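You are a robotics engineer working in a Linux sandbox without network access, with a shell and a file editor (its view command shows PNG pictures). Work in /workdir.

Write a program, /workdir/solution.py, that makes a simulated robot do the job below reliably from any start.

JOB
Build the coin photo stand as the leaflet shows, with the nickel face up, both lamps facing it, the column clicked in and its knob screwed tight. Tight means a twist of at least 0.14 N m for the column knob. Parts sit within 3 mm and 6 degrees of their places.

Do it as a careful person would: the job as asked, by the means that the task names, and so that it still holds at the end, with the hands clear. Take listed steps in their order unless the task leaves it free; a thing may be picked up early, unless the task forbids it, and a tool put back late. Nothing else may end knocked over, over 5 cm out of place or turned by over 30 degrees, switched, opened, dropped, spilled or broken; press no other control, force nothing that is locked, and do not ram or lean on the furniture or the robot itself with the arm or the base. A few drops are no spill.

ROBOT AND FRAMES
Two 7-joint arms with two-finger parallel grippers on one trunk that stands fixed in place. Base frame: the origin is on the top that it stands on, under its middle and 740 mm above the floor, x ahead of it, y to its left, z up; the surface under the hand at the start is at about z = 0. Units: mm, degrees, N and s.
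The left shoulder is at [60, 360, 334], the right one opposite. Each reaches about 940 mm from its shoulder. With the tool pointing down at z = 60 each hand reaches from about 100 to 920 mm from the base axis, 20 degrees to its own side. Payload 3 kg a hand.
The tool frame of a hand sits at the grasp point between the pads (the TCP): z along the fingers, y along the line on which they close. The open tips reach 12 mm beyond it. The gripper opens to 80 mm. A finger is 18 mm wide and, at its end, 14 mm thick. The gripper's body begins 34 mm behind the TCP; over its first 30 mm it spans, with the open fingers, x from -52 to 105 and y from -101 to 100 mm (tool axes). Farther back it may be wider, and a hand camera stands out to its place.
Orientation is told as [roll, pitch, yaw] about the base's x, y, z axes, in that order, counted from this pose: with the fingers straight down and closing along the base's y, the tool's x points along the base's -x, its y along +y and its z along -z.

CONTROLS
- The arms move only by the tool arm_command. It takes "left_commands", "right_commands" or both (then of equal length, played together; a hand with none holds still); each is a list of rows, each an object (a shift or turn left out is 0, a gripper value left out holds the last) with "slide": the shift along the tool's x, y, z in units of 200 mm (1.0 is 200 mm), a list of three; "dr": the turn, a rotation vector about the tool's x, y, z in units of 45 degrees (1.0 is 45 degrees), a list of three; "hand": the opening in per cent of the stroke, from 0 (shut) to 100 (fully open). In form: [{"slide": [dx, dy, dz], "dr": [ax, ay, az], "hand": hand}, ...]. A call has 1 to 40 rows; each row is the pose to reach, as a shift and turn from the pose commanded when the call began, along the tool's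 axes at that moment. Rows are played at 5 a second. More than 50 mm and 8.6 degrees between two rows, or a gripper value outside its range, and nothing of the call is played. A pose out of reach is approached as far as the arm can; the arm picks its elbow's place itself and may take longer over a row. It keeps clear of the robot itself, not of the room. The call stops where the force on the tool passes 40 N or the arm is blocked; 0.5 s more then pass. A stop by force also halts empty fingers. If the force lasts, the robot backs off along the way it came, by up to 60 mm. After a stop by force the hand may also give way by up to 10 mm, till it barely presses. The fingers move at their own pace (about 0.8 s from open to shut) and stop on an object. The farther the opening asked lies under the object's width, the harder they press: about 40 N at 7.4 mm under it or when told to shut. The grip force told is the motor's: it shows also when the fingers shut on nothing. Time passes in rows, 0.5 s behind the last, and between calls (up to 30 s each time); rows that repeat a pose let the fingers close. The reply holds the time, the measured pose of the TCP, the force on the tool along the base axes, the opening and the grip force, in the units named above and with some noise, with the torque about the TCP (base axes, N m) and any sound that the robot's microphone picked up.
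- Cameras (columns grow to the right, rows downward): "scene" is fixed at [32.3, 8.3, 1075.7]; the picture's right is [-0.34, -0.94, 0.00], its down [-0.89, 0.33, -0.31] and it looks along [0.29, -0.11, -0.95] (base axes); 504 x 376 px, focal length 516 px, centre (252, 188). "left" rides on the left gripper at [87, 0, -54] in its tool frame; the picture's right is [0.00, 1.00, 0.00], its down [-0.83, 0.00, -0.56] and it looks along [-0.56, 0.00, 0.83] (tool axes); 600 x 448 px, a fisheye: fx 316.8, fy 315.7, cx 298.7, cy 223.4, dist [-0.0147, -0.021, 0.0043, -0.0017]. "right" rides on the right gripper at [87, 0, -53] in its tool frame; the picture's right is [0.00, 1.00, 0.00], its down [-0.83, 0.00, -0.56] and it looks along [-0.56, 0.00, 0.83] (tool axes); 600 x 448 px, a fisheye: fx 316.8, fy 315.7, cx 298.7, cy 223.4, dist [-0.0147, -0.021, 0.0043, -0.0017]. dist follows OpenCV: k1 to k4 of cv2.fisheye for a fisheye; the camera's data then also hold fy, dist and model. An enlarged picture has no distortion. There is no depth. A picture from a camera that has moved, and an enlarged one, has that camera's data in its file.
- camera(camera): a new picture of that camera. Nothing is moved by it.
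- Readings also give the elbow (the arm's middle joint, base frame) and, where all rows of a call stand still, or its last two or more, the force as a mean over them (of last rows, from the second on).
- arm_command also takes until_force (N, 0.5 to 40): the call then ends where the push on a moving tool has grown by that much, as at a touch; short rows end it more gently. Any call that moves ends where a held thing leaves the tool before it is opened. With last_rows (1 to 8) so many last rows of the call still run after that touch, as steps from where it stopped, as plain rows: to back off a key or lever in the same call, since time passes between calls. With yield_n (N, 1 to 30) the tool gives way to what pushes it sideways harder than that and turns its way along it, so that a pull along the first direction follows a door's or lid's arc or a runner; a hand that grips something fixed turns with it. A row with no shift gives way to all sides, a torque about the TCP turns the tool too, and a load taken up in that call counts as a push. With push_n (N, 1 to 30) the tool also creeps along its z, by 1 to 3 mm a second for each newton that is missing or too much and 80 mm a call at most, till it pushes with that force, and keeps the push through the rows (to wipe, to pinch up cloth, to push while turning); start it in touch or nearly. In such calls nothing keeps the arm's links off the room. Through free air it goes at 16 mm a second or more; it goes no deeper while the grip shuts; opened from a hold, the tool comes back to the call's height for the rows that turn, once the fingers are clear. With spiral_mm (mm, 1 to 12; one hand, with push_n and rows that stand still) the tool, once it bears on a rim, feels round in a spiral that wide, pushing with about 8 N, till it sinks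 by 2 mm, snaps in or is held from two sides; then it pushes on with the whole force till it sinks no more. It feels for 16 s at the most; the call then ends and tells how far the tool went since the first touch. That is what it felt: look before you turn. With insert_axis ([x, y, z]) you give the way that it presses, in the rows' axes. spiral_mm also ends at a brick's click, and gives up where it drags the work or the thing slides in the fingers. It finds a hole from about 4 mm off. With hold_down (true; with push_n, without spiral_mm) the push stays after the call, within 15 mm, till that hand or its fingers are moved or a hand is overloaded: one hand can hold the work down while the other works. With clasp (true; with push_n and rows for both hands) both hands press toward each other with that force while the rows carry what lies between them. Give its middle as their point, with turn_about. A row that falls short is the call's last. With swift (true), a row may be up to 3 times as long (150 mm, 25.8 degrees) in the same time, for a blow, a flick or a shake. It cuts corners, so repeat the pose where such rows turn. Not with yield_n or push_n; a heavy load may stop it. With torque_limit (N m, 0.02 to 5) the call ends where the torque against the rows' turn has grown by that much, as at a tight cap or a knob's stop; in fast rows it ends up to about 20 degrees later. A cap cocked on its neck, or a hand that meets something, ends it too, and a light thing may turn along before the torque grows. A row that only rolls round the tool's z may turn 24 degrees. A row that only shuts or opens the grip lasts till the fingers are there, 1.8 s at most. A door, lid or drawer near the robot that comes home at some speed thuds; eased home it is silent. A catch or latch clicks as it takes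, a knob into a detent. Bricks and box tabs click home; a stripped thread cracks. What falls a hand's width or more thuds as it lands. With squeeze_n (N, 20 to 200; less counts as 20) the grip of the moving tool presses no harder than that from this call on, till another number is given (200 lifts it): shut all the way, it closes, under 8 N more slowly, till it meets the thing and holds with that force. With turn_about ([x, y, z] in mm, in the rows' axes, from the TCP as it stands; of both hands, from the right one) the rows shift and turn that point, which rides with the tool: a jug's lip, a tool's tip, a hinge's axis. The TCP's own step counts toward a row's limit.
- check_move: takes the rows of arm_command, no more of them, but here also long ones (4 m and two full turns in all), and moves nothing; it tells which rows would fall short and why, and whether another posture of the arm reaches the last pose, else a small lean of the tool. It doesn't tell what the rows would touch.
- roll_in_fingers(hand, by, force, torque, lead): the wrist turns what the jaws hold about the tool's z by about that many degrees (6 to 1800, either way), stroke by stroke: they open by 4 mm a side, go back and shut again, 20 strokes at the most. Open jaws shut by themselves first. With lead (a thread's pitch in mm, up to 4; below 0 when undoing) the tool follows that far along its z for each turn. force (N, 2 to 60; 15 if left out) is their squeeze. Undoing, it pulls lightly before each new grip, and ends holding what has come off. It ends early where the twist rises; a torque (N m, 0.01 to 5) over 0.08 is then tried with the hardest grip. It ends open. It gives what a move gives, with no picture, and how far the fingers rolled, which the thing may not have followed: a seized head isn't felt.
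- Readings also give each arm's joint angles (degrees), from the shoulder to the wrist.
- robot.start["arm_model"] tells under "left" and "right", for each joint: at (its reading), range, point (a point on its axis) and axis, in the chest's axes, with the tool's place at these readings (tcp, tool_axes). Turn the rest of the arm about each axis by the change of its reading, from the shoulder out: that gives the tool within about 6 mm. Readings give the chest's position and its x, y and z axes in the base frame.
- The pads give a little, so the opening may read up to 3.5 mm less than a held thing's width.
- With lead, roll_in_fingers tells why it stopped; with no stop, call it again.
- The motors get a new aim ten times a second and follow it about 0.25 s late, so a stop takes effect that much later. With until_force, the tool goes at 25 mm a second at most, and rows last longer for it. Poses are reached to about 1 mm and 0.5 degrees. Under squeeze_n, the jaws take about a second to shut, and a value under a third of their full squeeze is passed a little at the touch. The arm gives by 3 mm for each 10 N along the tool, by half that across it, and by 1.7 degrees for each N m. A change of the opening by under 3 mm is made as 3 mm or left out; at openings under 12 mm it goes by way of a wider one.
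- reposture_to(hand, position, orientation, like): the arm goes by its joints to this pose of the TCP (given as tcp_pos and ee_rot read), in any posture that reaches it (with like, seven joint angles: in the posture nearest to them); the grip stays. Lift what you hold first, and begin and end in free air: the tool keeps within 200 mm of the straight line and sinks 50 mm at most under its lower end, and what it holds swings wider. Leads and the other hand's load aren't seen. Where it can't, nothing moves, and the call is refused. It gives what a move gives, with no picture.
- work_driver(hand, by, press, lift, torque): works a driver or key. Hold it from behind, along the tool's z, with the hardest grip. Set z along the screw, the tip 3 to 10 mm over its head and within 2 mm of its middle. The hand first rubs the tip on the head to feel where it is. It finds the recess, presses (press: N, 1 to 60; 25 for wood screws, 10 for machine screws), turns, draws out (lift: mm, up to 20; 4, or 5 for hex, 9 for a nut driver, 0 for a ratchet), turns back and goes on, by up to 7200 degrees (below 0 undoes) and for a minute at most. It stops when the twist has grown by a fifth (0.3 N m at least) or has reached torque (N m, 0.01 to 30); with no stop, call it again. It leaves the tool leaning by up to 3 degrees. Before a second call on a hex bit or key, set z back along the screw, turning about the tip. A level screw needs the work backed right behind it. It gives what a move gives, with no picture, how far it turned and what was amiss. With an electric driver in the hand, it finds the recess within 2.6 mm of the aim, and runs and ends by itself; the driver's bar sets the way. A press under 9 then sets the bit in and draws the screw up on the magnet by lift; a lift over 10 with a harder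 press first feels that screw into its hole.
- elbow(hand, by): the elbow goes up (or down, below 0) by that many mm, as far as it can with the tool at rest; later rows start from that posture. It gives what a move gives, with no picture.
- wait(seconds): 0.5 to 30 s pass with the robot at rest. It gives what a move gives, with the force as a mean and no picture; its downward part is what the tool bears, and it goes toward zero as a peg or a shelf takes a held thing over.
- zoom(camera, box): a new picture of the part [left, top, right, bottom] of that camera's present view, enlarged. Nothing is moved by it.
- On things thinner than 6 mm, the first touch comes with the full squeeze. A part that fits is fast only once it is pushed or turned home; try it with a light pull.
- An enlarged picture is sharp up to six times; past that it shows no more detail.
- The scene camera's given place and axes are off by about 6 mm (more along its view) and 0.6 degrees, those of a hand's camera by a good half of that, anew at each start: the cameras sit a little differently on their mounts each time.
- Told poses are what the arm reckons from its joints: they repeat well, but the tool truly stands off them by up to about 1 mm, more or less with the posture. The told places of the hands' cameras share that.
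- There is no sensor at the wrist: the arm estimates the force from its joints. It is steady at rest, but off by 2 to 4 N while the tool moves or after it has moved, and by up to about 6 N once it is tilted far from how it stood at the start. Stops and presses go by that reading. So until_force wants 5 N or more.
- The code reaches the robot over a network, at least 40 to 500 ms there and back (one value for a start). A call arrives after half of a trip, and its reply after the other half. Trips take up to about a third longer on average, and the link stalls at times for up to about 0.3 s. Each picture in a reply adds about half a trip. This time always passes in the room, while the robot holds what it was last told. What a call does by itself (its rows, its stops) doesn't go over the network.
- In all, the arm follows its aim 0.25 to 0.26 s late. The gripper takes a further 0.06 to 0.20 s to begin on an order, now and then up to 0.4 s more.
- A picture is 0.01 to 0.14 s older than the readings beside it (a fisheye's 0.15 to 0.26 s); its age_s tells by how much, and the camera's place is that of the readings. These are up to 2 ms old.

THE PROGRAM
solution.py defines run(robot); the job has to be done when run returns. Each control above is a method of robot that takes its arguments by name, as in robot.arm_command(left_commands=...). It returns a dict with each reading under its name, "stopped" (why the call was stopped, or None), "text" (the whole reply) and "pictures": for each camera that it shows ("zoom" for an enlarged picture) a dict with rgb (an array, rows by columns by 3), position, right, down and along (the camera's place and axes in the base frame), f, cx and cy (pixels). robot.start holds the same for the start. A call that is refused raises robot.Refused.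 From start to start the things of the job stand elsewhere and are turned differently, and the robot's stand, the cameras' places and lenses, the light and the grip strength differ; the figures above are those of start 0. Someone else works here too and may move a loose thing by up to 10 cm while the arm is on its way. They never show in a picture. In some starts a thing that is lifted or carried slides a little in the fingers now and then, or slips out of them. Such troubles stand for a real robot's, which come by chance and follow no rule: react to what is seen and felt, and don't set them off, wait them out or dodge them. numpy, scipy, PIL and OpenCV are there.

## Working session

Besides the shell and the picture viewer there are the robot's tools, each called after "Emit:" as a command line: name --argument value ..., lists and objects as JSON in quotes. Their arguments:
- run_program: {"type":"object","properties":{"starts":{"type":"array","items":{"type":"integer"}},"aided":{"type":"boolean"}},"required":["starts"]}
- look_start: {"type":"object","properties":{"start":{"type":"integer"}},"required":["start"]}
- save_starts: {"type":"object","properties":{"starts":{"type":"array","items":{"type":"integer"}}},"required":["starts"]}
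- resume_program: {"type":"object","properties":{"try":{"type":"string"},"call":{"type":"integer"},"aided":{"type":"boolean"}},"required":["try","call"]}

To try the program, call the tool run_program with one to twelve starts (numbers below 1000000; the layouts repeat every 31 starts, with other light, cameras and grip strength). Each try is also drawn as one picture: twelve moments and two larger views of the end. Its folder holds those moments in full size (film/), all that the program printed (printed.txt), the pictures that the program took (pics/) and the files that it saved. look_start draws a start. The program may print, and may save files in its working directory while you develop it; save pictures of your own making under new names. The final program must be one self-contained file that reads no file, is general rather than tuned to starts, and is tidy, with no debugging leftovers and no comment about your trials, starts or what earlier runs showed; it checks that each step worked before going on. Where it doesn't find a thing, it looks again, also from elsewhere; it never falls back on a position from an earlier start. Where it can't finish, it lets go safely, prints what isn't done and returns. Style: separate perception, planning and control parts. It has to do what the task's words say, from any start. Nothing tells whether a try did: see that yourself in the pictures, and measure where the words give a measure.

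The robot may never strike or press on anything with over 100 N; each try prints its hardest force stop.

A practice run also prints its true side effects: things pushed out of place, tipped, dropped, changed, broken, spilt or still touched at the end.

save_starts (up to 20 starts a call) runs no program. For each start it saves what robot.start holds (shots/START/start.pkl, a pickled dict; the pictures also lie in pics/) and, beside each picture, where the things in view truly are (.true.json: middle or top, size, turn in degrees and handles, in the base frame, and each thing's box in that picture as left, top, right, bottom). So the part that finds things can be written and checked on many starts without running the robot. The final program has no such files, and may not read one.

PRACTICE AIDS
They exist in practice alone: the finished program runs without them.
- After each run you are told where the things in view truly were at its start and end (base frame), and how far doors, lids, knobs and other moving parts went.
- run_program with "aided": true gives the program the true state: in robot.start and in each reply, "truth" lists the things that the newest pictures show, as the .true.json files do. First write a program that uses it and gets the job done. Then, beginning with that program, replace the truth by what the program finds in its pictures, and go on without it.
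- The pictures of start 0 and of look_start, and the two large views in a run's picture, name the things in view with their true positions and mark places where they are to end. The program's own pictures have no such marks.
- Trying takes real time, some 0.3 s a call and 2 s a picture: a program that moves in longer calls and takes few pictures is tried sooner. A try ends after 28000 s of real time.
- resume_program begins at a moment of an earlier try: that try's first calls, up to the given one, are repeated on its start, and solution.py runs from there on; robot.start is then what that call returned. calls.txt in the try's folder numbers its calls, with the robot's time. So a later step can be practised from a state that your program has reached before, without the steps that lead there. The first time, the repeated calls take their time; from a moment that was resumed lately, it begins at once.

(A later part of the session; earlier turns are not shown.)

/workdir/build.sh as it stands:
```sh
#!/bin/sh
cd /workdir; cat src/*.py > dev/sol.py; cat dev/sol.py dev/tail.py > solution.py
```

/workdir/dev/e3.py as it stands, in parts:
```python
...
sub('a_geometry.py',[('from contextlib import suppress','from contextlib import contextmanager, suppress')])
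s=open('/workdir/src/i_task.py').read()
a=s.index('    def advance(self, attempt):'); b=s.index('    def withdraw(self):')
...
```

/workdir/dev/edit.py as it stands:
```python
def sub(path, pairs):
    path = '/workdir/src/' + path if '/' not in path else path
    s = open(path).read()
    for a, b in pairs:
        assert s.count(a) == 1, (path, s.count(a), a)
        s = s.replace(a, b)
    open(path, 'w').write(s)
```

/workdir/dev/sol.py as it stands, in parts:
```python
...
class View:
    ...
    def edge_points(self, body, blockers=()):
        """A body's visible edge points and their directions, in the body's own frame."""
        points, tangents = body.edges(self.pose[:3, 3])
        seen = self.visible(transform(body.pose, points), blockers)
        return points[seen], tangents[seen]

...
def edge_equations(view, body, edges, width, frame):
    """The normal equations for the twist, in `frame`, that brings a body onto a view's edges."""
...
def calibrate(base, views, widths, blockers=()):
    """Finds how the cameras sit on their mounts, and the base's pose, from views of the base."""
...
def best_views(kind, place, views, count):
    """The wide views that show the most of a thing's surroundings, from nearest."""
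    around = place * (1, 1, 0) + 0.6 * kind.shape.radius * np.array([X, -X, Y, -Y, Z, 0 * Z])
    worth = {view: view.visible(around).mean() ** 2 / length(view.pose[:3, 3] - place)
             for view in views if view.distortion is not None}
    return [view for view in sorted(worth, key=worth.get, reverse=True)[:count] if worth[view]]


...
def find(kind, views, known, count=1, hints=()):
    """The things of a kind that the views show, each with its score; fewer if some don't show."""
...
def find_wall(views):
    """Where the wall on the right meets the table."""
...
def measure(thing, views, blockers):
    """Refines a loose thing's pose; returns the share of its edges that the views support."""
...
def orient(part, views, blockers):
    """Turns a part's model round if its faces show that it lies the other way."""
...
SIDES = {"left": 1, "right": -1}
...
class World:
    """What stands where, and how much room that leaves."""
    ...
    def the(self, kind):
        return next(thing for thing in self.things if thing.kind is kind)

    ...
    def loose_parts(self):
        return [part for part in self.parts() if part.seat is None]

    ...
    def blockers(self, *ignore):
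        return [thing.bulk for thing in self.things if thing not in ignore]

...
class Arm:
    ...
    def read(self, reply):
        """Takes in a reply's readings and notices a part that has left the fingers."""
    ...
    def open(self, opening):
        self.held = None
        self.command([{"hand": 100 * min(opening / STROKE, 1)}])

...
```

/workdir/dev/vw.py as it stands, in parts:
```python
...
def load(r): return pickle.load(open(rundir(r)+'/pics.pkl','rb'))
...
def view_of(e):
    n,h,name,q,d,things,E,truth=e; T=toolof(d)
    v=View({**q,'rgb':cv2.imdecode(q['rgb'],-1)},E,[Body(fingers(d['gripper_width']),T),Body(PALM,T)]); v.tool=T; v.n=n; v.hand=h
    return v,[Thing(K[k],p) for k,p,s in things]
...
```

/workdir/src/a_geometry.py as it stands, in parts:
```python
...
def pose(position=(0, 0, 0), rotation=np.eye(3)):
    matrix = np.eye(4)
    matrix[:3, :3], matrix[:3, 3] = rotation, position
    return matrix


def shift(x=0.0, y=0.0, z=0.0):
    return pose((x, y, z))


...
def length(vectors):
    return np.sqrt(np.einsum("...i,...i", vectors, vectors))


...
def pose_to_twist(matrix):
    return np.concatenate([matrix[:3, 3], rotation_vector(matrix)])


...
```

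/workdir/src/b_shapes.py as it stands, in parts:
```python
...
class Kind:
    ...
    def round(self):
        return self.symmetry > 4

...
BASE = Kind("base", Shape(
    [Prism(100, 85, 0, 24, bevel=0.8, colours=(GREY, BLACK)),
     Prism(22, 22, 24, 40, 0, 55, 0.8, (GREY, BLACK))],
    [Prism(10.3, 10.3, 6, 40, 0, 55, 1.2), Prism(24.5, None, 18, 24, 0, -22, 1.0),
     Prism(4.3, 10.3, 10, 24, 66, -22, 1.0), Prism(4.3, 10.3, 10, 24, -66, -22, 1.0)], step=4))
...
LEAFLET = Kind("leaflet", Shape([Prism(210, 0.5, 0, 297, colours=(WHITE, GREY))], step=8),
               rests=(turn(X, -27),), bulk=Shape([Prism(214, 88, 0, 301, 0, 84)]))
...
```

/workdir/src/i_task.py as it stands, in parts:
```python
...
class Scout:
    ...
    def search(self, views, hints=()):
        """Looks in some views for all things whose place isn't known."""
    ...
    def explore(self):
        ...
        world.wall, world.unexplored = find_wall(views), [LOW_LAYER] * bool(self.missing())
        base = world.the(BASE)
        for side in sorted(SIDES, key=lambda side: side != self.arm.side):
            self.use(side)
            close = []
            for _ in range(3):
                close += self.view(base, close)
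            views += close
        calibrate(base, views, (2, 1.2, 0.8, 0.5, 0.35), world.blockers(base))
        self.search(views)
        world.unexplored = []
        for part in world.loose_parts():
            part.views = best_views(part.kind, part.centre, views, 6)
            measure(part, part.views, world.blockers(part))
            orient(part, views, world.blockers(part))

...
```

View /workdir/dev/m.png

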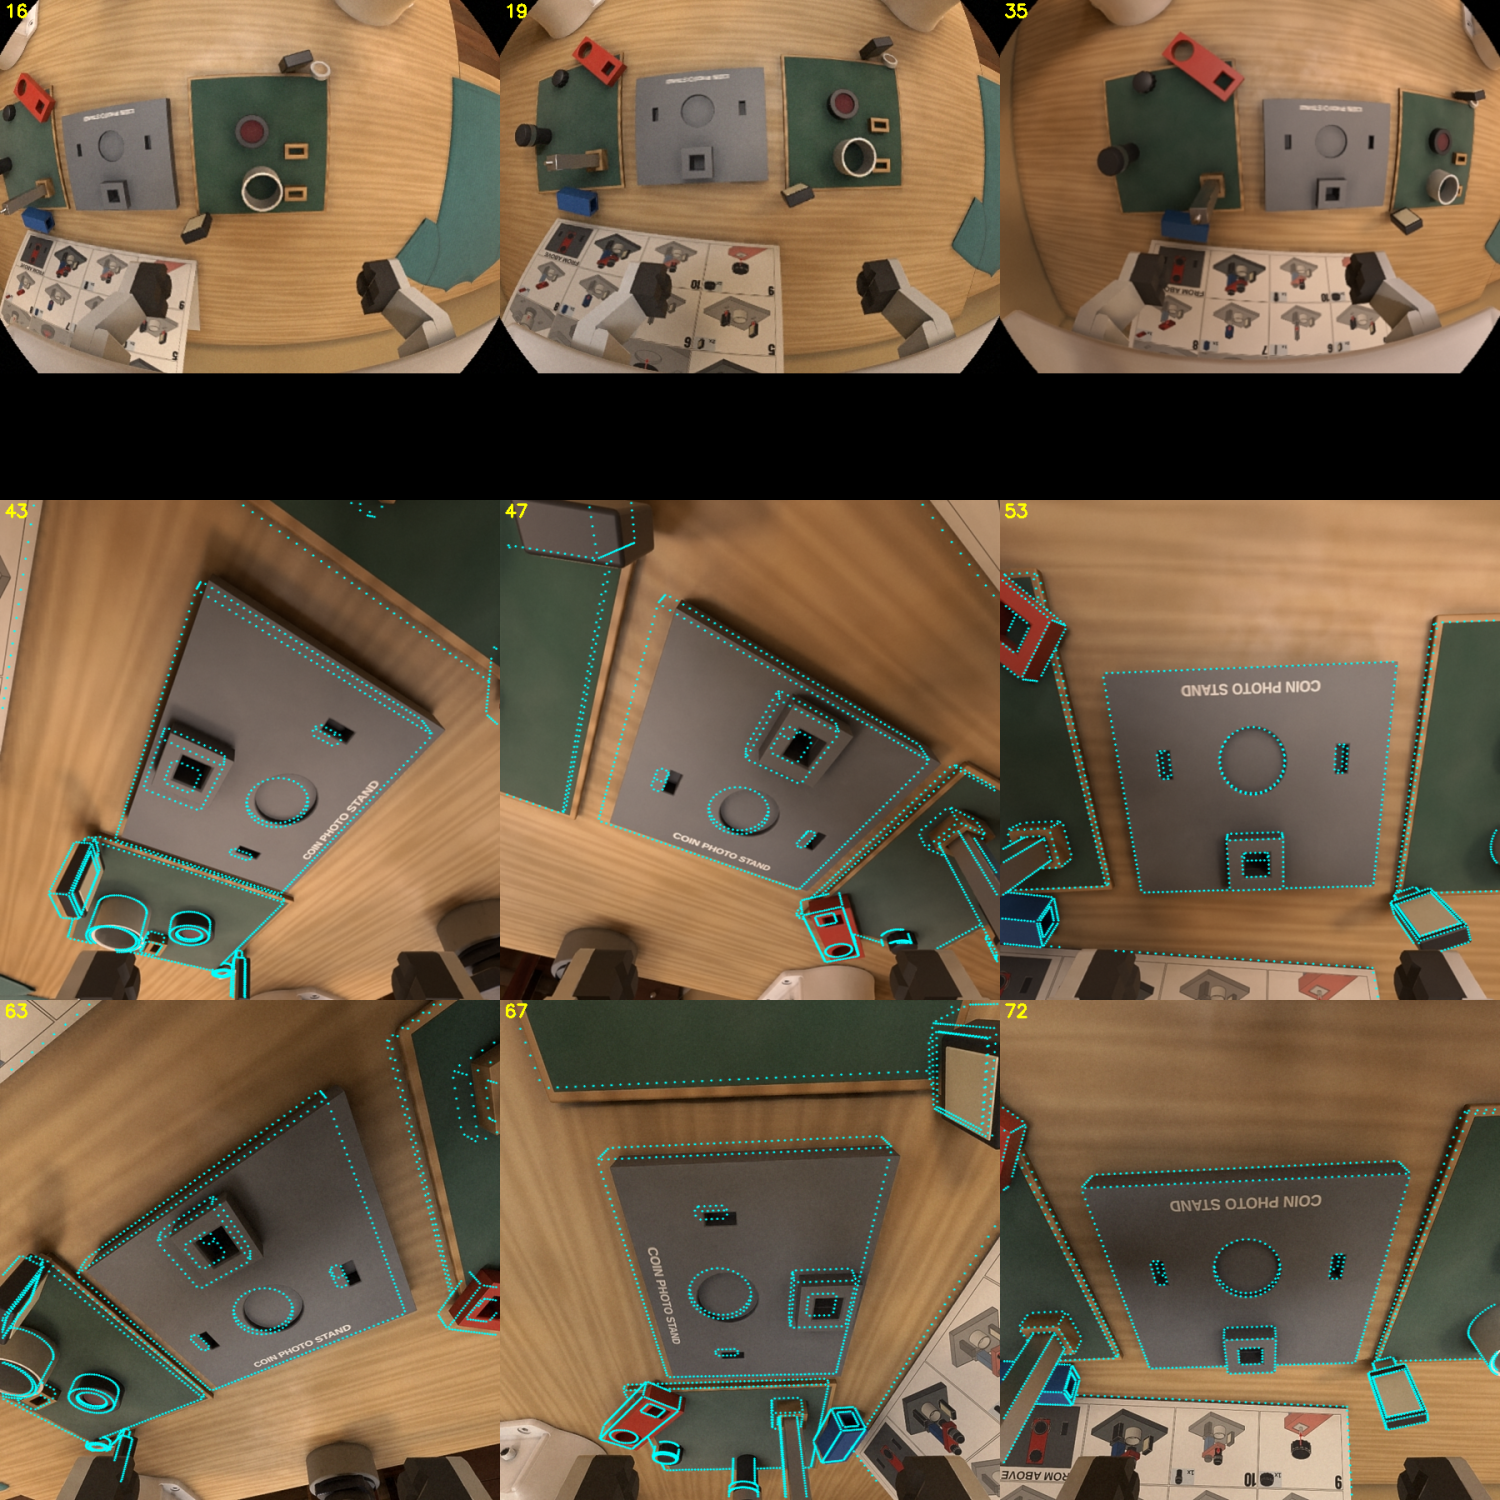

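```bash
cd /workdir/dev && export OMP_NUM_THREADS=1 && cat > t34.py <<'EOF'
from vw import *
rng=np.random.default_rng(0)
for r in sys.argv[1:]:
    P=load(r)
    nz=[i for i,e in enumerate(P) if e[2]=='zoom'][5]
    P=P[:nz+1]
    E={h:np.eye(4) for h in SIDES}; V=[]
    for e in P:
        v,th=view_of(e); v.mount_error=E[e[1]]; v.told0=v.told.copy(); V.append(v)
    ns=len(V)-12
    base0=[t for t in th if t.kind is BASE][0]; others=[t.bulk for t in th if t.kind is not BASE]
    good=None
    for trial in range(7):
        if trial<2: pert={h:np.eye(4) for h in SIDES}
        else:
            c=rng.normal(size=2); c=c/length(c)*(4+trial)
            pert={h:good[h]@shift(*(c+rng.normal(size=2)),rng.normal()*4) for h in SIDES}
        for v in V: v.told=v.told0@pert[v.hand]
        for h in SIDES: E[h][:]=np.eye(4)
        base=find(BASE,V[:ns],[])[0][1]
        calibrate(base,V[:ns],(8,5,3,2,1.2,.8)); first=base.pose[:3,3].copy(); t=time.time()
        calibrate(base,V,(2,1.2,.8,.5,.35) if trial==0 else (14,9,5,3,2,1.2,.8,.5,.35),others)
        if trial==1: good={h:E[h].copy() for h in SIDES}
        print(r,trial,first,base.pose[:3,3],*[pose_to_twist(pert[h]@E[h]) for h in SIDES],np.array([np.mean(edge_equations(v,base,v.edge_points(base,others),.8,np.eye(4))[3]) for v in V[ns+1::2]]),round(time.time()-t,1),flush=True)
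EOF
python3 t34.py 039_start20 039_start17 025_start6 025_start11
```

```text
039_start20 0 [351.09 -47.05  -0.28] [351.34 -48.36  -0.61] [-2.95 -1.7   3.6   0.07 -0.39 -0.03] [-1.51  2.05 -2.15  0.27 -0.11 -0.01] [0.33 0.42 0.69 0.34 0.16 0.82] 0.6
039_start20 1 [351.09 -47.05  -0.28] [351.55 -51.47   0.77] [-6.03  0.77  2.92  0.31 -0.43  0.06] [-4.42  1.18 -3.95  0.11 -0.15  0.02] [0.79 0.8  0.69 0.8  0.72 0.82] 1.3
039_start20 2 [350.41 -47.69  -0.29] [351.55 -51.47   0.75] [-6.02  0.74  2.94  0.3  -0.43  0.06] [-4.42  1.14 -3.94  0.1  -0.15  0.02] [0.79 0.8  0.69 0.8  0.72 0.82] 1.3
039_start20 3 [349.57 -56.05  -0.28] [351.55 -51.47   0.72] [-6.05  0.7   2.95  0.3  -0.42  0.05] [-4.45  1.03 -3.92  0.08 -0.14  0.02] [0.79 0.8  0.69 0.8  0.72 0.82] 1.3
039_start20 4 [350.45 -58.32  -0.3 ] [351.55 -51.47   0.75] [-6.06  0.77  2.93  0.31 -0.42  0.06] [-4.46  1.1  -3.93  0.09 -0.14  0.02] [0.79 0.8  0.69 0.8  0.72 0.82] 1.3
039_start20 5 [351.38 -43.73  -0.26] [351.55 -51.47   0.8 ] [-6.01  0.84  2.9   0.31 -0.43  0.06] [-4.39  1.26 -3.98  0.12 -0.15  0.02] [0.79 0.8  0.69 0.8  0.72 0.82] 1.3
039_start20 6 [354.34 -55.25  -0.23] [351.55 -51.47   0.93] [-6.06  1.11  2.79  0.35 -0.42  0.06] [-4.43  1.55 -4.04  0.16 -0.15  0.02] [0.79 0.8  0.7  0.8  0.72 0.81] 1.3
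039_start17 0 [341.81 102.34  -0.33] [342.62 102.11  -0.51] [ 0.65  1.07  5.31 -0.25  0.22 -0.26] [-1.85  0.56  2.76  0.53  0.42 -0.42] [0.6  0.8  0.66 0.78 0.8  0.73] 0.6
039_start17 1 [341.81 102.34  -0.33] [342.62 102.11  -0.51] [ 0.65  1.07  5.31 -0.25  0.22 -0.26] [-1.84  0.58  2.77  0.54  0.42 -0.42] [0.6  0.8  0.66 0.78 0.8  0.73] 1.4
039_start17 2 [344.22  98.69  -0.38] [342.61 102.11  -0.45] [ 0.65  1.22  5.28 -0.23  0.22 -0.26] [-1.86  0.85  2.76  0.58  0.42 -0.42] [0.59 0.79 0.67 0.78 0.8  0.74] 1.4
039_start17 3 [343.23 108.09  -0.37] [342.61 102.1   -0.47] [ 0.69  1.16  5.3  -0.23  0.22 -0.26] [-1.82  0.79  2.75  0.57  0.41 -0.42] [0.59 0.79 0.66 0.78 0.8  0.74] 1.9
039_start17 4 [344.61 104.98  -0.34] [342.61 102.1   -0.43] [ 0.68  1.26  5.27 -0.22  0.22 -0.25] [-1.82  0.95  2.72  0.6   0.41 -0.42] [0.59 0.79 0.66 0.78 0.8  0.74] 1.4
039_start17 5 [340.69 108.57  -0.37] [342.61 102.11  -0.56] [ 0.68  0.97  5.35 -0.26  0.22 -0.26] [-1.85  0.53  2.8   0.53  0.42 -0.42] [0.6  0.8  0.67 0.78 0.8  0.73] 1.3
039_start17 6 [340.42 111.73  -0.37] [342.61 102.11  -0.57] [ 0.69  0.93  5.36 -0.27  0.22 -0.26] [-1.83  0.53  2.81  0.53  0.42 -0.42] [0.6  0.8  0.66 0.78 0.8  0.73] 1.3
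025_start6 0 [ 303.35 -154.92   -0.2 ] [ 303.07 -152.99    0.32] [ 3.35 -0.01  0.43  0.38 -0.08  0.31] [ -1.32  -2.13 -12.03  -0.32  -0.15   0.04] [0.78 0.75 0.78 0.76 0.78 0.78] 0.6
025_start6 1 [ 303.35 -154.92   -0.2 ] [ 303.07 -152.99    0.32] [ 3.35 -0.01  0.43  0.38 -0.08  0.31] [ -1.32  -2.13 -12.03  -0.32  -0.15   0.04] [0.78 0.75 0.78 0.76 0.78 0.78] 1.3
025_start6 2 [ 301.45 -151.93   -0.22] [ 303.07 -153.      0.26] [ 3.37 -0.11  0.48  0.37 -0.08  0.3 ] [ -1.32  -2.27 -11.99  -0.33  -0.15   0.04] [0.78 0.75 0.78 0.75 0.78 0.78] 1.3
025_start6 3 [ 304.99 -157.41   -0.15] [ 303.07 -152.99    0.37] [ 3.34  0.16  0.39  0.41 -0.07  0.3 ] [ -1.34  -2.05 -12.07  -0.31  -0.15   0.04] [0.78 0.75 0.78 0.75 0.78 0.78] 1.3
025_start6 4 [ 300.81 -151.84   -0.23] [ 303.07 -153.      0.24] [ 3.37 -0.16  0.49  0.36 -0.08  0.3 ] [ -1.31  -2.31 -11.98  -0.34  -0.15   0.04] [0.78 0.75 0.78 0.75 0.78 0.78] 1.2
025_start6 5 [ 301.   -148.82   -0.21] [ 303.07 -153.      0.25] [ 3.38 -0.13  0.48  0.37 -0.08  0.3 ] [ -1.31  -2.29 -11.99  -0.34  -0.15   0.04] [0.78 0.75 0.78 0.75 0.78 0.78] 1.2
025_start6 6 [ 305.66 -156.93   -0.16] [ 303.07 -152.99    0.39] [ 3.34  0.18  0.38  0.41 -0.07  0.31] [ -1.33  -2.   -12.08  -0.3   -0.15   0.04] [0.78 0.75 0.78 0.75 0.78 0.78] 1.3
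025_start11 0 [323.05 -65.99  -0.14] [323.26 -67.67   0.62] [-4.71  1.85  3.22  0.08  0.09  0.24] [ 0.62  1.65 -4.81  0.26  0.25 -0.04] [0.83 0.73 0.76 0.71 0.79 0.64] 0.6
025_start11 1 [323.05 -65.99  -0.14] [323.26 -67.67   0.62] [-4.71  1.86  3.22  0.08  0.08  0.24] [ 0.62  1.65 -4.81  0.26  0.25 -0.04] [0.83 0.74 0.76 0.71 0.79 0.64] 1.3
025_start11 2 [324.1  -64.32  -0.11] [323.26 -67.67   0.68] [-4.73  2.    3.18  0.1   0.09  0.24] [ 0.63  1.78 -4.85  0.27  0.25 -0.04] [0.83 0.74 0.76 0.71 0.79 0.64] 1.3
025_start11 3 [322.08 -71.15  -0.15] [323.26 -67.67   0.59] [-4.74  1.8   3.23  0.07  0.09  0.24] [ 0.61  1.59 -4.78  0.25  0.26 -0.04] [0.83 0.73 0.76 0.71 0.79 0.64] 1.3
025_start11 4 [324.76 -62.91  -0.11] [323.26 -67.67   0.7 ] [-4.73  2.07  3.16  0.11  0.09  0.24] [ 0.65  1.84 -4.87  0.28  0.25 -0.04] [0.83 0.74 0.76 0.71 0.79 0.64] 1.3
025_start11 5 [321.81 -62.34  -0.14] [323.26 -67.68   0.58] [-4.7   1.75  3.25  0.07  0.08  0.24] [ 0.64  1.59 -4.79  0.25  0.25 -0.04] [0.83 0.73 0.76 0.71 0.79 0.64] 1.3
025_start11 6 [321.91 -76.53  -0.12] [323.26 -67.67   0.6 ] [-4.75  1.81  3.22  0.07  0.09  0.24] [ 0.59  1.59 -4.79  0.25  0.26 -0.04] [0.83 0.73 0.76 0.71 0.79 0.64] 1.3
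```

```bash
cd /workdir && grep -n "SETBACK\|STOP\|REFUSED" runs/039_start17/log.txt | cut -c1-220; grep "inspect\|# base" runs/039_start17/log.txt | head -50
```

```text
94:102 t152 arm_ r commands=10 il_force=9 [321.  101.7  38.2] [ -0.  -0. 167.] w 46.8 g 28.9 F [-1.2  1.2 -0.1] M [-0.16 -0.18 -0.15]  STOP 
176:186 t275 arm_ r commands=8 il_force=9 [320.5 101.6  50.3] [ -0.  -0. 107.] w 28.5 g 22.6 F [-0.4  0.  -0.6] M [-0.13 -0.2  -0.04]  STOP 
211:223 t322 arm_ r commands=3 il_force=11 [320.9 102.1  54.6] [-0. -0.  2.] w 55.5 g 17.7 F [-0.6 -0.2  0.5] M [-0.08 -0.12 -0.06]  STOP 
246:260 t365 arm_ r commands=3 il_force=11 [323.   36.6  67.2] [-0. -0. 92.] w 36.0 g 29.0 F [-0.9  2.1 -1.3] M [-0.11 -0.25 -0.04]  STOP 
270:286 t405 arm_ r commands=5 il_force=10 [362.8 199.1  41.6] [  5.  25. -92.] w 49.0 g 0.1 F [-1.3 -0.1  0.2] M [ 0.04 -0.2   0.13]  STOP 
282:300 t425 arm_ r commands=6 il_force=9 [ 559.  -305.2   67.5] [  1. -45. 150.] w 35.3 g 28.9 F [-1.4 -0.7  0.1] M [ 0.33 -0.16 -0.02]  STOP 
316:335 t466 arm_ r commands=3 il_force=11 [318.2 168.3  67.1] [-0.  0.  2.] w 16.1 g 28.6 F [-0.9  0.8  0.2] M [-0.24 -0.03  0.02]  STOP 
350:371 t507 arm_ r commands=8 il_force=11 [398.5 103.9 122.7] [ 0.  0. 92.] w 20.1 g 29.1 F [-1.   0.5  0.6] M [-0.21 -0.19  0.08]  STOP 
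387:409 t563 arm_ r commands=23 il_force=11 [398.  105.9 114.6] [-1. -0. 92.] w 31.3 g 28.8 F [-1.5  4.4  0.5] M [-0.13 -0.13 -0.02]  STOP 
426:450 t618 arm_ l commands=4 il_force=11 [395.1 103.4 129.9] [-0.  0.  1.] w 43.7 g 28.9 F [ 0.  -0.1  1.1] M [-0.16 -0.15  0.04]  STOP 
460:486 t660 arm_ l commands=9 il_force=9 [397.6 103.5 156.2] [-0.  0. 47.] w 32.5 g 28.8 F [-0.6  0.9  1.3] M [-0.14  0.    0.06]  STOP 
464:490 t813 roll l by=1800 force=20 torque=0.26 lead=1.0 [397.8 103.5 149.2] [  0.  -0. -78.] w 50.2 g 0.0 F [ 0.  -0.3  0.7] M [ 0.01 -0.01  0.24]  STOP fingers rolled: 87.0 strokes: 3 stopped: the twist at the wrist r
   # inspect 0.82 [-0.77  1.75  0.32]
   # inspect 0.81 [ 0.02  0.66 -0.02]
   # base 0.68 [-0.7  -1.58  0.03  0.01 -0.04  0.09]
   # base 0.7 [ 0.1  -0.21  0.06 -0.   -0.    0.05]
   # inspect 0.95 [0.38 1.47 0.33]
   # inspect 0.9 [ 0.38 -0.21  0.46]
   # inspect 0.81 [-0.48 -1.34 -0.08]
   # inspect 0.85 [ 0.78  0.61 -0.09]
   # base 0.8 [-1.07  1.06  0.16 -0.05 -0.02  0.01]
   # base 0.8 [-0.09 -0.03 -0.11  0.01 -0.04  0.02]
   # inspect 0.93 [ 0.78  1.99 -0.05]
   # inspect 0.87 [-0.51 -0.55 -1.56]
   # base 0.78 [ 1.12  2.17 -0.22 -0.06  0.12 -0.  ]
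   # base 0.79 [-0.12 -0.18  0.03  0.    0.01 -0.01]
   # inspect 0.84 [-0.1   2.08  0.35]
   # inspect 0.86 [-0.73  0.11  0.15]
   # base 0.76 [-1.03 -1.74 -0.07  0.01 -0.08 -0.08]
   # base 0.77 [-0.14 -0.17 -0.08 -0.    0.01  0.  ]
   # inspect 0.8 [-0.52 -1.13 -1.51]
   # inspect 0.75 [ 1.17  2.29 -2.16]
   # inspect 0.79 [-1.39 -3.41  0.13]
   # inspect 0.86 [ 2.37 -1.25 -0.2 ]
   # inspect 0.85 [1.14 0.49 0.16]
   # base 0.72 [ 0.72  1.95 -0.32 -0.07  0.05  0.05]
   # base 0.74 [ 0.1  -0.01  0.06  0.02  0.01 -0.  ]
   # inspect 0.75 [0.61 0.55 0.17]
   # inspect 0.86 [-1.09  0.42  0.04]
   # base 0.72 [ 0.23 -1.16  1.    0.08 -0.09 -0.  ]
   # base 0.72 [-0.11 -0.17 -0.11  0.01 -0.    0.  ]
   # inspect 0.79 [-1.33 -0.21  0.32]
   # inspect 0.86 [ 2.17  0.77 -2.1 ]
   # base 0.72 [ 0.47  0.62  0.09 -0.01  0.03 -0.03]
   # base 0.71 [-0.06 -0.16 -0.11  0.01 -0.    0.  ]
   # inspect 0.85 [-1.72 -0.56 -1.06]
   # inspect 0.81 [-0.41 -0.68 -1.12]
   # base 0.82 [ 1.13 -0.69 -0.04 -0.03  0.03 -0.17]
   # base 0.72 [-0.11  0.18 -0.12  0.02 -0.01 -0.12]
   # inspect 0.74 [-0.74  0.15  0.42]
   # inspect 0.74 [0.53 0.92 0.25]
   # base 0.57 [0.26 0.19 0.19 0.   0.   0.26]
   # base 0.55 [ 0.15 -0.22 -0.05 -0.    0.   -0.02]
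   # inspect 0.73 [-0.84  0.26  0.55]
   # inspect 0.76 [-0.4   0.63 -0.32]
   # base 0.73 [-0.4   0.09 -0.21  0.02  0.   -0.16]
   # base 0.74 [-0.19  0.02  0.24 -0.01 -0.01  0.  ]
```

```bash
cd /workdir && sed -n 342,381p runs/039_start20/log.txt | cut -c1-250; cd dev; python3 - <<'EOF'
from edit import sub
sub('i_task.py',[("""        calibrate(base, views, (2, 1.2, 0.8, 0.5, 0.35), world.blockers(base))
        self.search(views)
""","""        before = base.centre
        calibrate(base, views, (14, 9, 5, 3, 2, 1.2, 0.8, 0.5, 0.35), world.blockers(base))
        for thing in world.things:      # the views from above have shown all things off by the same way
            if thing is not base:
                thing.pose = pose((base.centre - before) * (1, 1, 0)) @ thing.pose
        self.search(views)
""")])
EOF
cd ..; ./build.sh; cat dev/pl.py; sed -n 95,188p src/b_shapes.py
```

```text
   # == spacer 0
362 t616 repo l  [404.3 -50.2 235.8] [0. 0. 2.] q [38,5,12,127,-2,48,53] w 33.0 g 0.2 F [ 0.   0.5 -1.6] M [-0.01  0.07 -0.05] dq5  
363 t619 repo l  [ 456.7 -268.   133. ] [ -0. -12. -30.] q [51,43,9,88,-18,40,40] w 33.0 g 0.2 F [-0.4  1.3  0.5] M [-0.17 -0.02  0.05] dq0  
365 camera
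   # inspect 0.82 [ 2.72 -0.69 -0.76]
367 t625 repo l  [ 479.5 -250.1  185.1] [  0.  -8. -74.] q [44,40,14,85,-9,49,-14] w 33.0 g 0.1 F [0.4 0.  0.1] M [ 0.    0.12 -0.03] dq1  
368 t627 repo l  [ 492.4 -233.1  242.6] [  -0.  -12. -120.] q [36,37,20,82,-1,58,-68] w 33.0 g 0.0 F [ 0.   1.2 -0.2] M [-0.19  0.06  0.11] dq1  
369 t628 repo l  [ 491.6 -233.6  182.4] [  -0.  -12. -120.] q [37,41,20,84,-2,52,-68] w 33.0 g 0.2 F [0.3 0.7 0.8] M [-0.06  0.12 -0.01] dq0  
371 camera
   # inspect 0.67 [ 1.62 -3.29  0.34]
   # plan [ 469.93 -278.57   18.8 ] [ 0.16  0.99 -0.06] left 45.0 DRAG [ -0. -45.   0.]
373 t662 arm_ l commands=1 [ 492.  -233.3  181.9] [  -0.  -12. -120.] w 0.0 g 30.8 F [ 0.7  1.6 -0.2] M [-0.21  0.21  0.09]   
374 t664 repo l  [ 489.1 -241.2  118.6] [   8.   18. -145.] q [49,46,10,84,-35,48,-67] w 0.0 g 31.0 F [-0.1  1.7  0.8] M [-0.18  0.14 -0.04] dq1  
375 t666 repo l  [ 467.9 -278.5   84.8] [ -0.  45. 180.] q [61,51,3,84,-68,45,-66] w 0.0 g 30.5 F [-2.2  3.2  0.9] M [-0.33 -0.17 -0.3 ] dq0  
377 camera
   # inspect 0.85 [-1.59 -1.07  0.85]
379 t670 arm_ l commands=2 [ 467.2 -278.8   78.4] [   0.   45. -180.] w 0.0 g 30.5 F [0.2 2.8 1.4] M [-0.31 -0.02 -0.17]   
380 t672 arm_ l commands=5 il_force=10 [ 467.3 -279.2   53.2] [   0.   45. -180.] w 0.0 g 31.4 F [-1.8  3.   1.6] M [-0.24 -0.11 -0.23]   
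381 t675 arm_ l commands=8 push_n=8.0 [ 468.2 -280.5   51.5] [   1.   46. -179.] w 0.0 g 31.7 F [-0.1  3.4  9.6] M [-0.29 -0.26 -0.23]   
382 t680 arm_ l commands=23 push_n=8.0 [ 469.7 -323.4   50.7] [   0.   46. -180.] w 0.0 g 30.4 F [2.3 5.1 7.5] M [-0.16 -0.06 -0.33]   
383 t682 arm_ l commands=7 [ 467.2 -324.    77. ] [   0.   45. -180.] w 0.0 g 31.1 F [-1.3  2.5  1.3] M [-0.34 -0.02 -0.23]   
384 t684 arm_ l commands=1 [ 469.7 -323.6   81.1] [   0.   45. -180.] w 0.0 g 31.0 F [-1.4  2.6  0.1] M [-0.28 -0.21 -0.18]   
   # == spacer 1
385 t685 arm_ l commands=1 [ 469.7 -323.4   80.8] [   0.   45. -180.] w 29.9 g 0.2 F [-1.3  2.6  0.1] M [-0.28 -0.21 -0.19]   
386 t693 repo l  [ 582.4 -223.1  256.4] [  19.   39. -138.] q [57,40,-4,78,-47,54,-64] w 29.9 g 0.0 F [-1.   2.4  0.6] M [-0.21 -0.22 -0.25] dq1  
387 t694 repo l  [639.  -79.  411.4] [  27.   20. -107.] q [52,21,-10,85,-29,59,-57] w 29.9 g 0.1 F [-0.1  0.5  1.3] M [-0.05 -0.04 -0.06] dq2  
388 t696 repo l  [629.3  72.1 359.6] [   7.   29. -113.] q [42,14,-8,100,-30,68,-69] w 29.9 g 0.0 F [ 0.   1.2 -0.7] M [ 0.05  0.09 -0.05] dq0  
389 t698 repo l  [575.6 210.1 321.8] [ -16.   32. -123.] q [37,6,-10,114,-32,76,-80] w 29.9 g 0.0 F [0.3 0.  0. ] M [0.13 0.05 0.07] dq6  
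390 t699 repo l  [483.4 418.4 380.5] [ -21.   19. -106.] q [9,-13,-6,125,-23,86,-94] w 29.9 g 0.1 F [ 0.8  1.  -1.3] M [0.04 0.25 0.05] dq0  
391 t702 repo l  [331.1 518.4 405.2] [-22.   4. -91.] q [-15,-32,-6,137,-14,95,-108] w 29.9 g 0.0 F [0.  2.1 0. ] M [-0.16  0.25  0.1 ] dq1  
392 t703 repo l  [290.8 614.7 543.4] [  3.   2. -68.] q [-11,-43,-22,123,-16,94,-98] w 29.9 g 0.1 F [ 0.   0.1 -0.9] M [0.05 0.07 0.  ] dq1  
393 t705 repo l  [164.6 718.3 636.4] [ 21. -13. -48.] q [-16,-50,-36,110,-13,92,-94] w 29.9 g 0.0 F [-0.2  1.   0.6] M [-0.16 -0.04 -0.16] dq7  
394 t707 repo l  [299.9 556.1 666.5] [ 11.  -9. -45.] q [-4,-45,-18,108,-10,102,-67] w 29.9 g 0.0 F [-0.1  1.1  0.4] M [-0.06  0.05 -0.04] dq0  
395 t709 repo l  [366.5 360.1 641.5] [  0.   0. -45.] q [1,-35,0,105,0,110,-45] w 29.9 g 0.0 F [0.8 1.1 0.2] M [-0.05  0.2   0.04] dq1  
396 t711 repo r  [ 395.7 -457.6  525. ] [ 12. -24.  21.] q [2,-47,-21,134,9,79,-38] w 49.0 g 0.1 F [-0.4  0.   2.8] M [-0.2  -0.03 -0.18] dq0  
397 t713 repo r  [ 500.8 -369.7  333.7] [  8. -23.  41.] q [12,-24,-19,146,20,49,-61] w 49.0 g 0.1 F [-0.5 -0.1  3.5] M [-0.25 -0.09 -0.29] dq0  
398 t715 repo r  [ 464.  -334.7  131.5] [  0. -12.  60.] q [22,-1,-18,158,30,19,-84] w 49.0 g 0.1 F [1.2 0.2 2.8] M [-0.09  0.01 -0.16] dq0  
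400 camera
   # inspect 0.29 [-4.48 -7.38 19.97]
   # SETBACK the spacer is not where it was
from common import *
K={k.name:k for k in NAMES.values()}
def plan_route(*a): return Router(*a).plan()
def world_of(s):
    w=World(); w.unexplored=[]; w.things=[Thing(K[n],p) for n,p in pickle.load(open(f'world{s}.pkl','rb'))]
    w.wall=min(-585,w.the(CAMERA_BOARD).centre[1]-355)
    for t in w.things:
        if t.kind.seats: unroll(t)
        if is_flat(t): t.pose=settled(t)
    return w
def dry(w,s):
    out=[]; T0=time.time(); q={h:PARKED for h in SIDES}
    for k in STEPS:
        part=next(t for t in w.things if t.kind is k and t.seat is None)
        for it in range(4):
            t0=time.time(); tr=plan_transfer(w,part,EITHER); t1=time.time()-t0
            if tr is None:
                o=in_the_way(w,part); tr=o and plan_moving(w,o,EITHER)
                if tr: out.append(f'CLEAR {o.kind.name} c{tr.cost:.0f} {time.time()-t0:.0f}s'); o.pose=settled(o.at(tr.goal)); continue
            if tr is None: out.append(f'!!{k.name} NONE {part.centre.round()} {part.pose[:3,2].round(1)} {t1:.0f}s'); part.seat=[x for x in k.seats if not any(t.seat is x for t in w.things)][0]; part.pose=w.seat_pose(part.seat); break
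            h=tr.pick.side; looks=plan_look(w,h,q[h],part); fl=''
            pre=posture_near(h,pose(30*way_out(tr.pick.tool))@tr.pick.tool,tr.pick.posture)
            if not looks: fl+='!!nolook'
            else:
                r=plan_route(h,q[h],looks[0][1],80,None,w.obstacles(h)); fl+='!!' if r is None else str(len(r)-1)
                r=plan_route(h,looks[0][1],pre,tr.pick.opening,None,w.obstacles(h)); fl+='!!' if r is None else str(len(r)-1)
            a=posture_near(h,raised(tr.pick.tool,60),tr.pick.posture); b=posture_near(h,raised(tr.place.tool,(k.entry if tr.seat is not None else 0)+25),tr.place.posture)
            r=plan_route(h,a,b,tr.hold.width,Body(k.shape,inverse(tr.hold.tool)),w.obstacles(h,part)); fl+='!!' if r is None else str(len(r)-1)
            q={x:PARKED for x in SIDES}; q[h]=posture_near(h,raised(tr.place.tool,120),tr.place.posture)
            if q[h] is None: q[h]=b
            out.append(f"{k.name.split()[-1][:4]}{'' if tr.seat is not None else '>'+str(tr.goal[:2,3].round())} {h[0]} c{tr.cost:.0f} t{angle_between(tr.pick.tool[:3,2],-Z):.0f}/{angle_between(tr.place.tool[:3,2],-Z):.0f} r{fl} {t1:.0f}+{time.time()-t0-t1:.0f}s")
            part.pose=tr.goal if tr.seat is not None else settled(part.at(tr.goal)); part.seat=tr.seat
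            if tr.seat is not None: break
    print(s,'%.0fs'%(time.time()-T0),' | '.join(out),flush=True)
if __name__=='__main__':
    for s in map(int,sys.argv[1:]): dry(world_of(s),s)

CAPSULE = Kind(
    "nickel capsule",
    Shape([Prism(15, None, 0, 10, bevel=0.3, colours=(WHITE, WOOD))],
          [Prism(10.5, None, 9.6, 10)], step=2),
    ROUND, (UPRIGHT,), (ON_SIDE, ON_HEAD), grips=(Grip((0, 0, 16.6), 30, tilts=STEEP),),
    mark=(10.5, 1), seats=(shift(0, -22, 34),), entry=4, squeeze=25)

TUBE = Kind(
    "diffuser tube",
    Shape([Prism(28, None, 0, 40, colours=(WHITE, WOOD, GREY))], [Prism(24.8, None, 0, 40, bevel=1)]),
    ROUND, (UPRIGHT,), (ON_SIDE,), True, (Grip((0, 0, 30), 56, tilts=STEEP),),
    seats=(shift(0, -22, 24),), entry=14, squeeze=20)

LAMP = Kind(
    "lamp",
    Shape([Prism(18, 8, 14, 72, bevel=1.0, colours=(BLACK,)), Prism(10, 4, 0, 14),
           Prism(15, 0.2, 22, 68, 0, 8.2, colours=(WHITE, WOOD))]),
    1, (UPRIGHT, ON_SIDE, turn(X, -90), turn(Y, 90), turn(Y, -90)), (ON_HEAD,),
    grips=tuple(Grip((0, 0, 57), width, heading, STEEP)
                for width, heading in ((16, 0), (16, 180), (36, 90), (36, 270))),
    seats=(shift(66, -22, 10) @ turn(Z, 90), shift(-66, -22, 10) @ turn(Z, -90)), entry=14, push=30,
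    squeeze=60)

COLUMN = Kind(
    "column", Shape([Prism(10, 10, 0, 130, bevel=0.6), Prism(2.9, None, 130, 143)]),
    4, (UPRIGHT,), (ON_SIDE,), grips=(Grip((0, 0, 116), 20, tilts=STEEP),),
    seats=(shift(0, 55, 6),), entry=34, push=30, squeeze=70)

SPACER = Kind(
    "spacer",
    Shape([Prism(16, 16, 0, 75, colours=(BLUE, BLACK))], [Prism(10.5, 10.5, 0, 75, bevel=1.2)]),
    4, (UPRIGHT, ON_SIDE), (), True, (Grip((0, 0, 77), 32), Grip((0, 0, 61), 32, tilts=STEEP)),
    seats=(shift(0, 55, 40),), entry=96)

ARM = Kind(
    "camera arm",
    Shape([Prism(22, 60, 0, 20, colours=(RED, PLUM))],
          [Prism(10.5, 10.5, 0, 20, 0, 40, 1.0), Prism(16.8, None, 0, 20, 0, -37, 1.0)]),
    1, (UPRIGHT,), (turn(Y, 90),), True,
    tuple(Grip((0, y, 15), 44, heading, cost=cost)
          for y, cost in ((22, 0), (38, 1), (4, 1)) for heading in (90, 270)),
    seats=(shift(0, 15, 115),), entry=21)

KNOB = Kind(
    "knob",
    Shape([Prism(16.9, None, 0, 15.5, colours=(BLACK,)), Prism(16, None, 15.5, 18, colours=(BLACK,))],
          step=2),
    ROUND, (UPRIGHT,), (ON_SIDE, ON_HEAD), grips=(Grip((0, 0, 15), 34, tilts=STEEP),),
    mark=(3.3, -1), seats=(shift(0, 55, 135),), entry=14, thread=7)

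CAMERA = Kind(
    "macro camera",
    Shape([Prism(16, None, 0, 45, bevel=0.6, colours=(BLACK,)),
           Prism(20, None, 45, 53, colours=(BLACK,)), Prism(20.1, None, 53, 67),
           Prism(20, None, 67, 78, colours=(BLACK,)), Prism(17, None, 78, 81, colours=(BLACK, GREY))]),
    ROUND, (UPRIGHT, turn(X, 85)), (ON_HEAD,), grips=(Grip((0, 0, 64), 40, tilts=STEEP),),
    seats=(shift(0, -22, 89),), entry=46, drop=0.8)

STEPS = (STAGE, CAPSULE, TUBE, LAMP, LAMP, COLUMN, SPACER, ARM, KNOB, CAMERA)
FASTENED = (COLUMN, KNOB)       # these have to be clicked in or screwed down

BOARD_TOP = 8.0
COLUMN_HOLDER = shift(-65, 70, BOARD_TOP)


def board(name, a, b, holders, holes=()):
    """A parts board: felt with a wooden rim, and holders on it."""
    return Kind(name, Shape([Prism(a - 4, b - 4, 0, BOARD_TOP, colours=(FELT,)), *holders], holes, 5),
                bulk=Shape([Prism(a, b, 0, BOARD_TOP), *holders]))


STAGE_BOARD = board("stage parts board", 105, 110,
                    [Prism(16.5, 10.5, BOARD_TOP, 22.5, -50, y, colours=(WOOD,)) for y in (5, 70)])
CAMERA_BOARD = board("camera parts board", 110, 120, [Prism(17, 17, BOARD_TOP, 28, -65, 70, colours=(WOOD,))],
                     [Prism(10.8, 10.8, BOARD_TOP, 28, -65, 70)])
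LEAFLET = Kind("leaflet", Shape([Prism(210, 0.5, 0, 297, colours=(WHITE, GREY))], step=8),
               rests=(turn(X, -27),), bulk=Shape([Prism(214, 88, 0, 301, 0, 84)]))
SURROUNDINGS = Kind("surroundings", Shape([Prism(100, None, 0, 20)], step=20))
NEAREST_WALL = -585.0

# The camera's post and the arms' feet, with the margin that the robot keeps round them.
ROBOT_FEET = Body(Shape([Prism(50, 45, 0, 1100), *(prism for y in (360, -360) for prism in (
    Prism(80, 98, 0, 150, -20, y), Prism(96, None, 0, 95, 60, y), Prism(83, None, 0, 400, 60, y)))]), np.eye(4))
PAD = np.array([(x, 0, z) for x in spread(-9, 9, 1) for z in spread(-8, 12, 1)])
PALM = Shape([Prism(20, 12.6, -60, -34, 0, y) for y in spread(-101, 101, 25)])
WRIST = Shape([Prism(30, 101, -100, -60), Prism(18, 18, -84, -43, 94), Prism(30, 18, -130, -64, 56),
               Prism(14, 20, -88, -45, -38), Prism(46, None, -160, -100), Prism(30, 92, -145, -100)])


def fingers(opening):
    return Shape([prism for side in (1, -1) for prism in (
        Prism(9, 7, -8, 12, 0, side * (opening / 2 + 7)),
        Prism(11, 14.5, -34, -8, 0, side * (opening / 2 + 14.5)))])
```

```bash
cd /workdir/dev && export OMP_NUM_THREADS=1 && cat > t35.py <<'EOF'
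from vw import *
r=sys.argv[1]
P=load(r); nz=[i for i,e in enumerate(P) if e[2]=='zoom'][5]; P=P[:nz+1]
E={h:np.eye(4) for h in SIDES}; V=[]
for e in P:
    v,th=view_of(e); v.mount_error=E[e[1]]; V.append(v)
for e in P: E[e[1]][:]=e[6]
w=World(); w.things=th; w.unexplored=[]; w.wall=find_wall(V[:8]); base=w.the(BASE); before=base.centre
calibrate(base,V,(14,9,5,3,2,1.2,.8,.5,.35),w.blockers(base))
for t in w.things:
    if t is not base: t.pose=pose((base.centre-before)*(1,1,0))@t.pose
for part in w.loose_parts():
    part.views=best_views(part.kind,part.centre,V,6); s=measure(part,part.views,w.blockers(part)); orient(part,V,w.blockers(part))
    print(part.kind.name,round(s,2),part.centre,part.pose[2,:3])
pickle.dump([(t.kind.name,t.pose) for t in w.things],open('world20.pkl','wb'))
print(w.wall, w.the(LEAFLET).pose)
EOF
python3 t35.py 039_start20
python3 - <<'EOF'
import re
s=open('pl.py').read()
s=s.replace("            h=tr.pick.side; looks","            if isinstance(tr,Drag): out.append(f'DRAG {k.name} {tr.way.round()} {t1:.0f}s'); part.pose=pose(tr.way)@part.pose; continue\n            h=tr.pick.side; looks")
open('pl.py','w').write(s)
EOF
python3 pl.py 20
```

```text
camera arm 0.78 [ 218.7  -240.43   18.28] [0. 0. 1.]
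spacer 0.68 [ 467.05 -276.76   20.61] [ 0.19  0.98 -0.05]
coin stage 0.72 [316.09 167.58  18.39] [0. 0. 1.]
column 0.66 [ 398.42 -228.87   79.4 ] [-0.  0.  1.]
macro camera 0.71 [ 346.02 -364.24   48.37] [ 0. -0.  1.]
diffuser tube 0.81 [397.13 181.2   28.37] [-0.  0.  1.]
nickel capsule 0.65 [223.42 266.28  10.95] [0.47 0.06 0.88]
knob 0.7 [ 236.03 -332.55   17.12] [0. 0. 1.]
lamp 0.81 [218.88 223.57  36.14] [-0.  0.  1.]
lamp 0.78 [449.49  87.44  44.06] [0. 0. 1.]
-678.0 [[  -0.08    0.89    0.45  522.95]
 [  -1.     -0.07   -0.04 -138.76]
 [  -0.     -0.46    0.89    0.45]
 [   0.      0.      0.      1.  ]]
20 79s stag r c3 t0/0 r211 0+0s | caps>[550. 182.] r c11 t19/17 r122 20+0s | caps l c3 t0/0 r312 1+0s | tube r c1 t0/0 r212 0+0s | lamp r c1 t0/0 r111 0+0s | lamp l c1 t0/0 r222 0+0s | colu l c1 t0/0 r121 0+0s | DRAG spacer [ -0. -45.   0.] 50s | spac>[550. 240.] r c19 t47/45 r224 3+1s | spac l c3 t0/0 r312 0+0s | arm l c3 t0/0 r112 0+0s | knob l c4 t0/0 r122 0+0s | came l c1 t0/0 r112 0+0s
```

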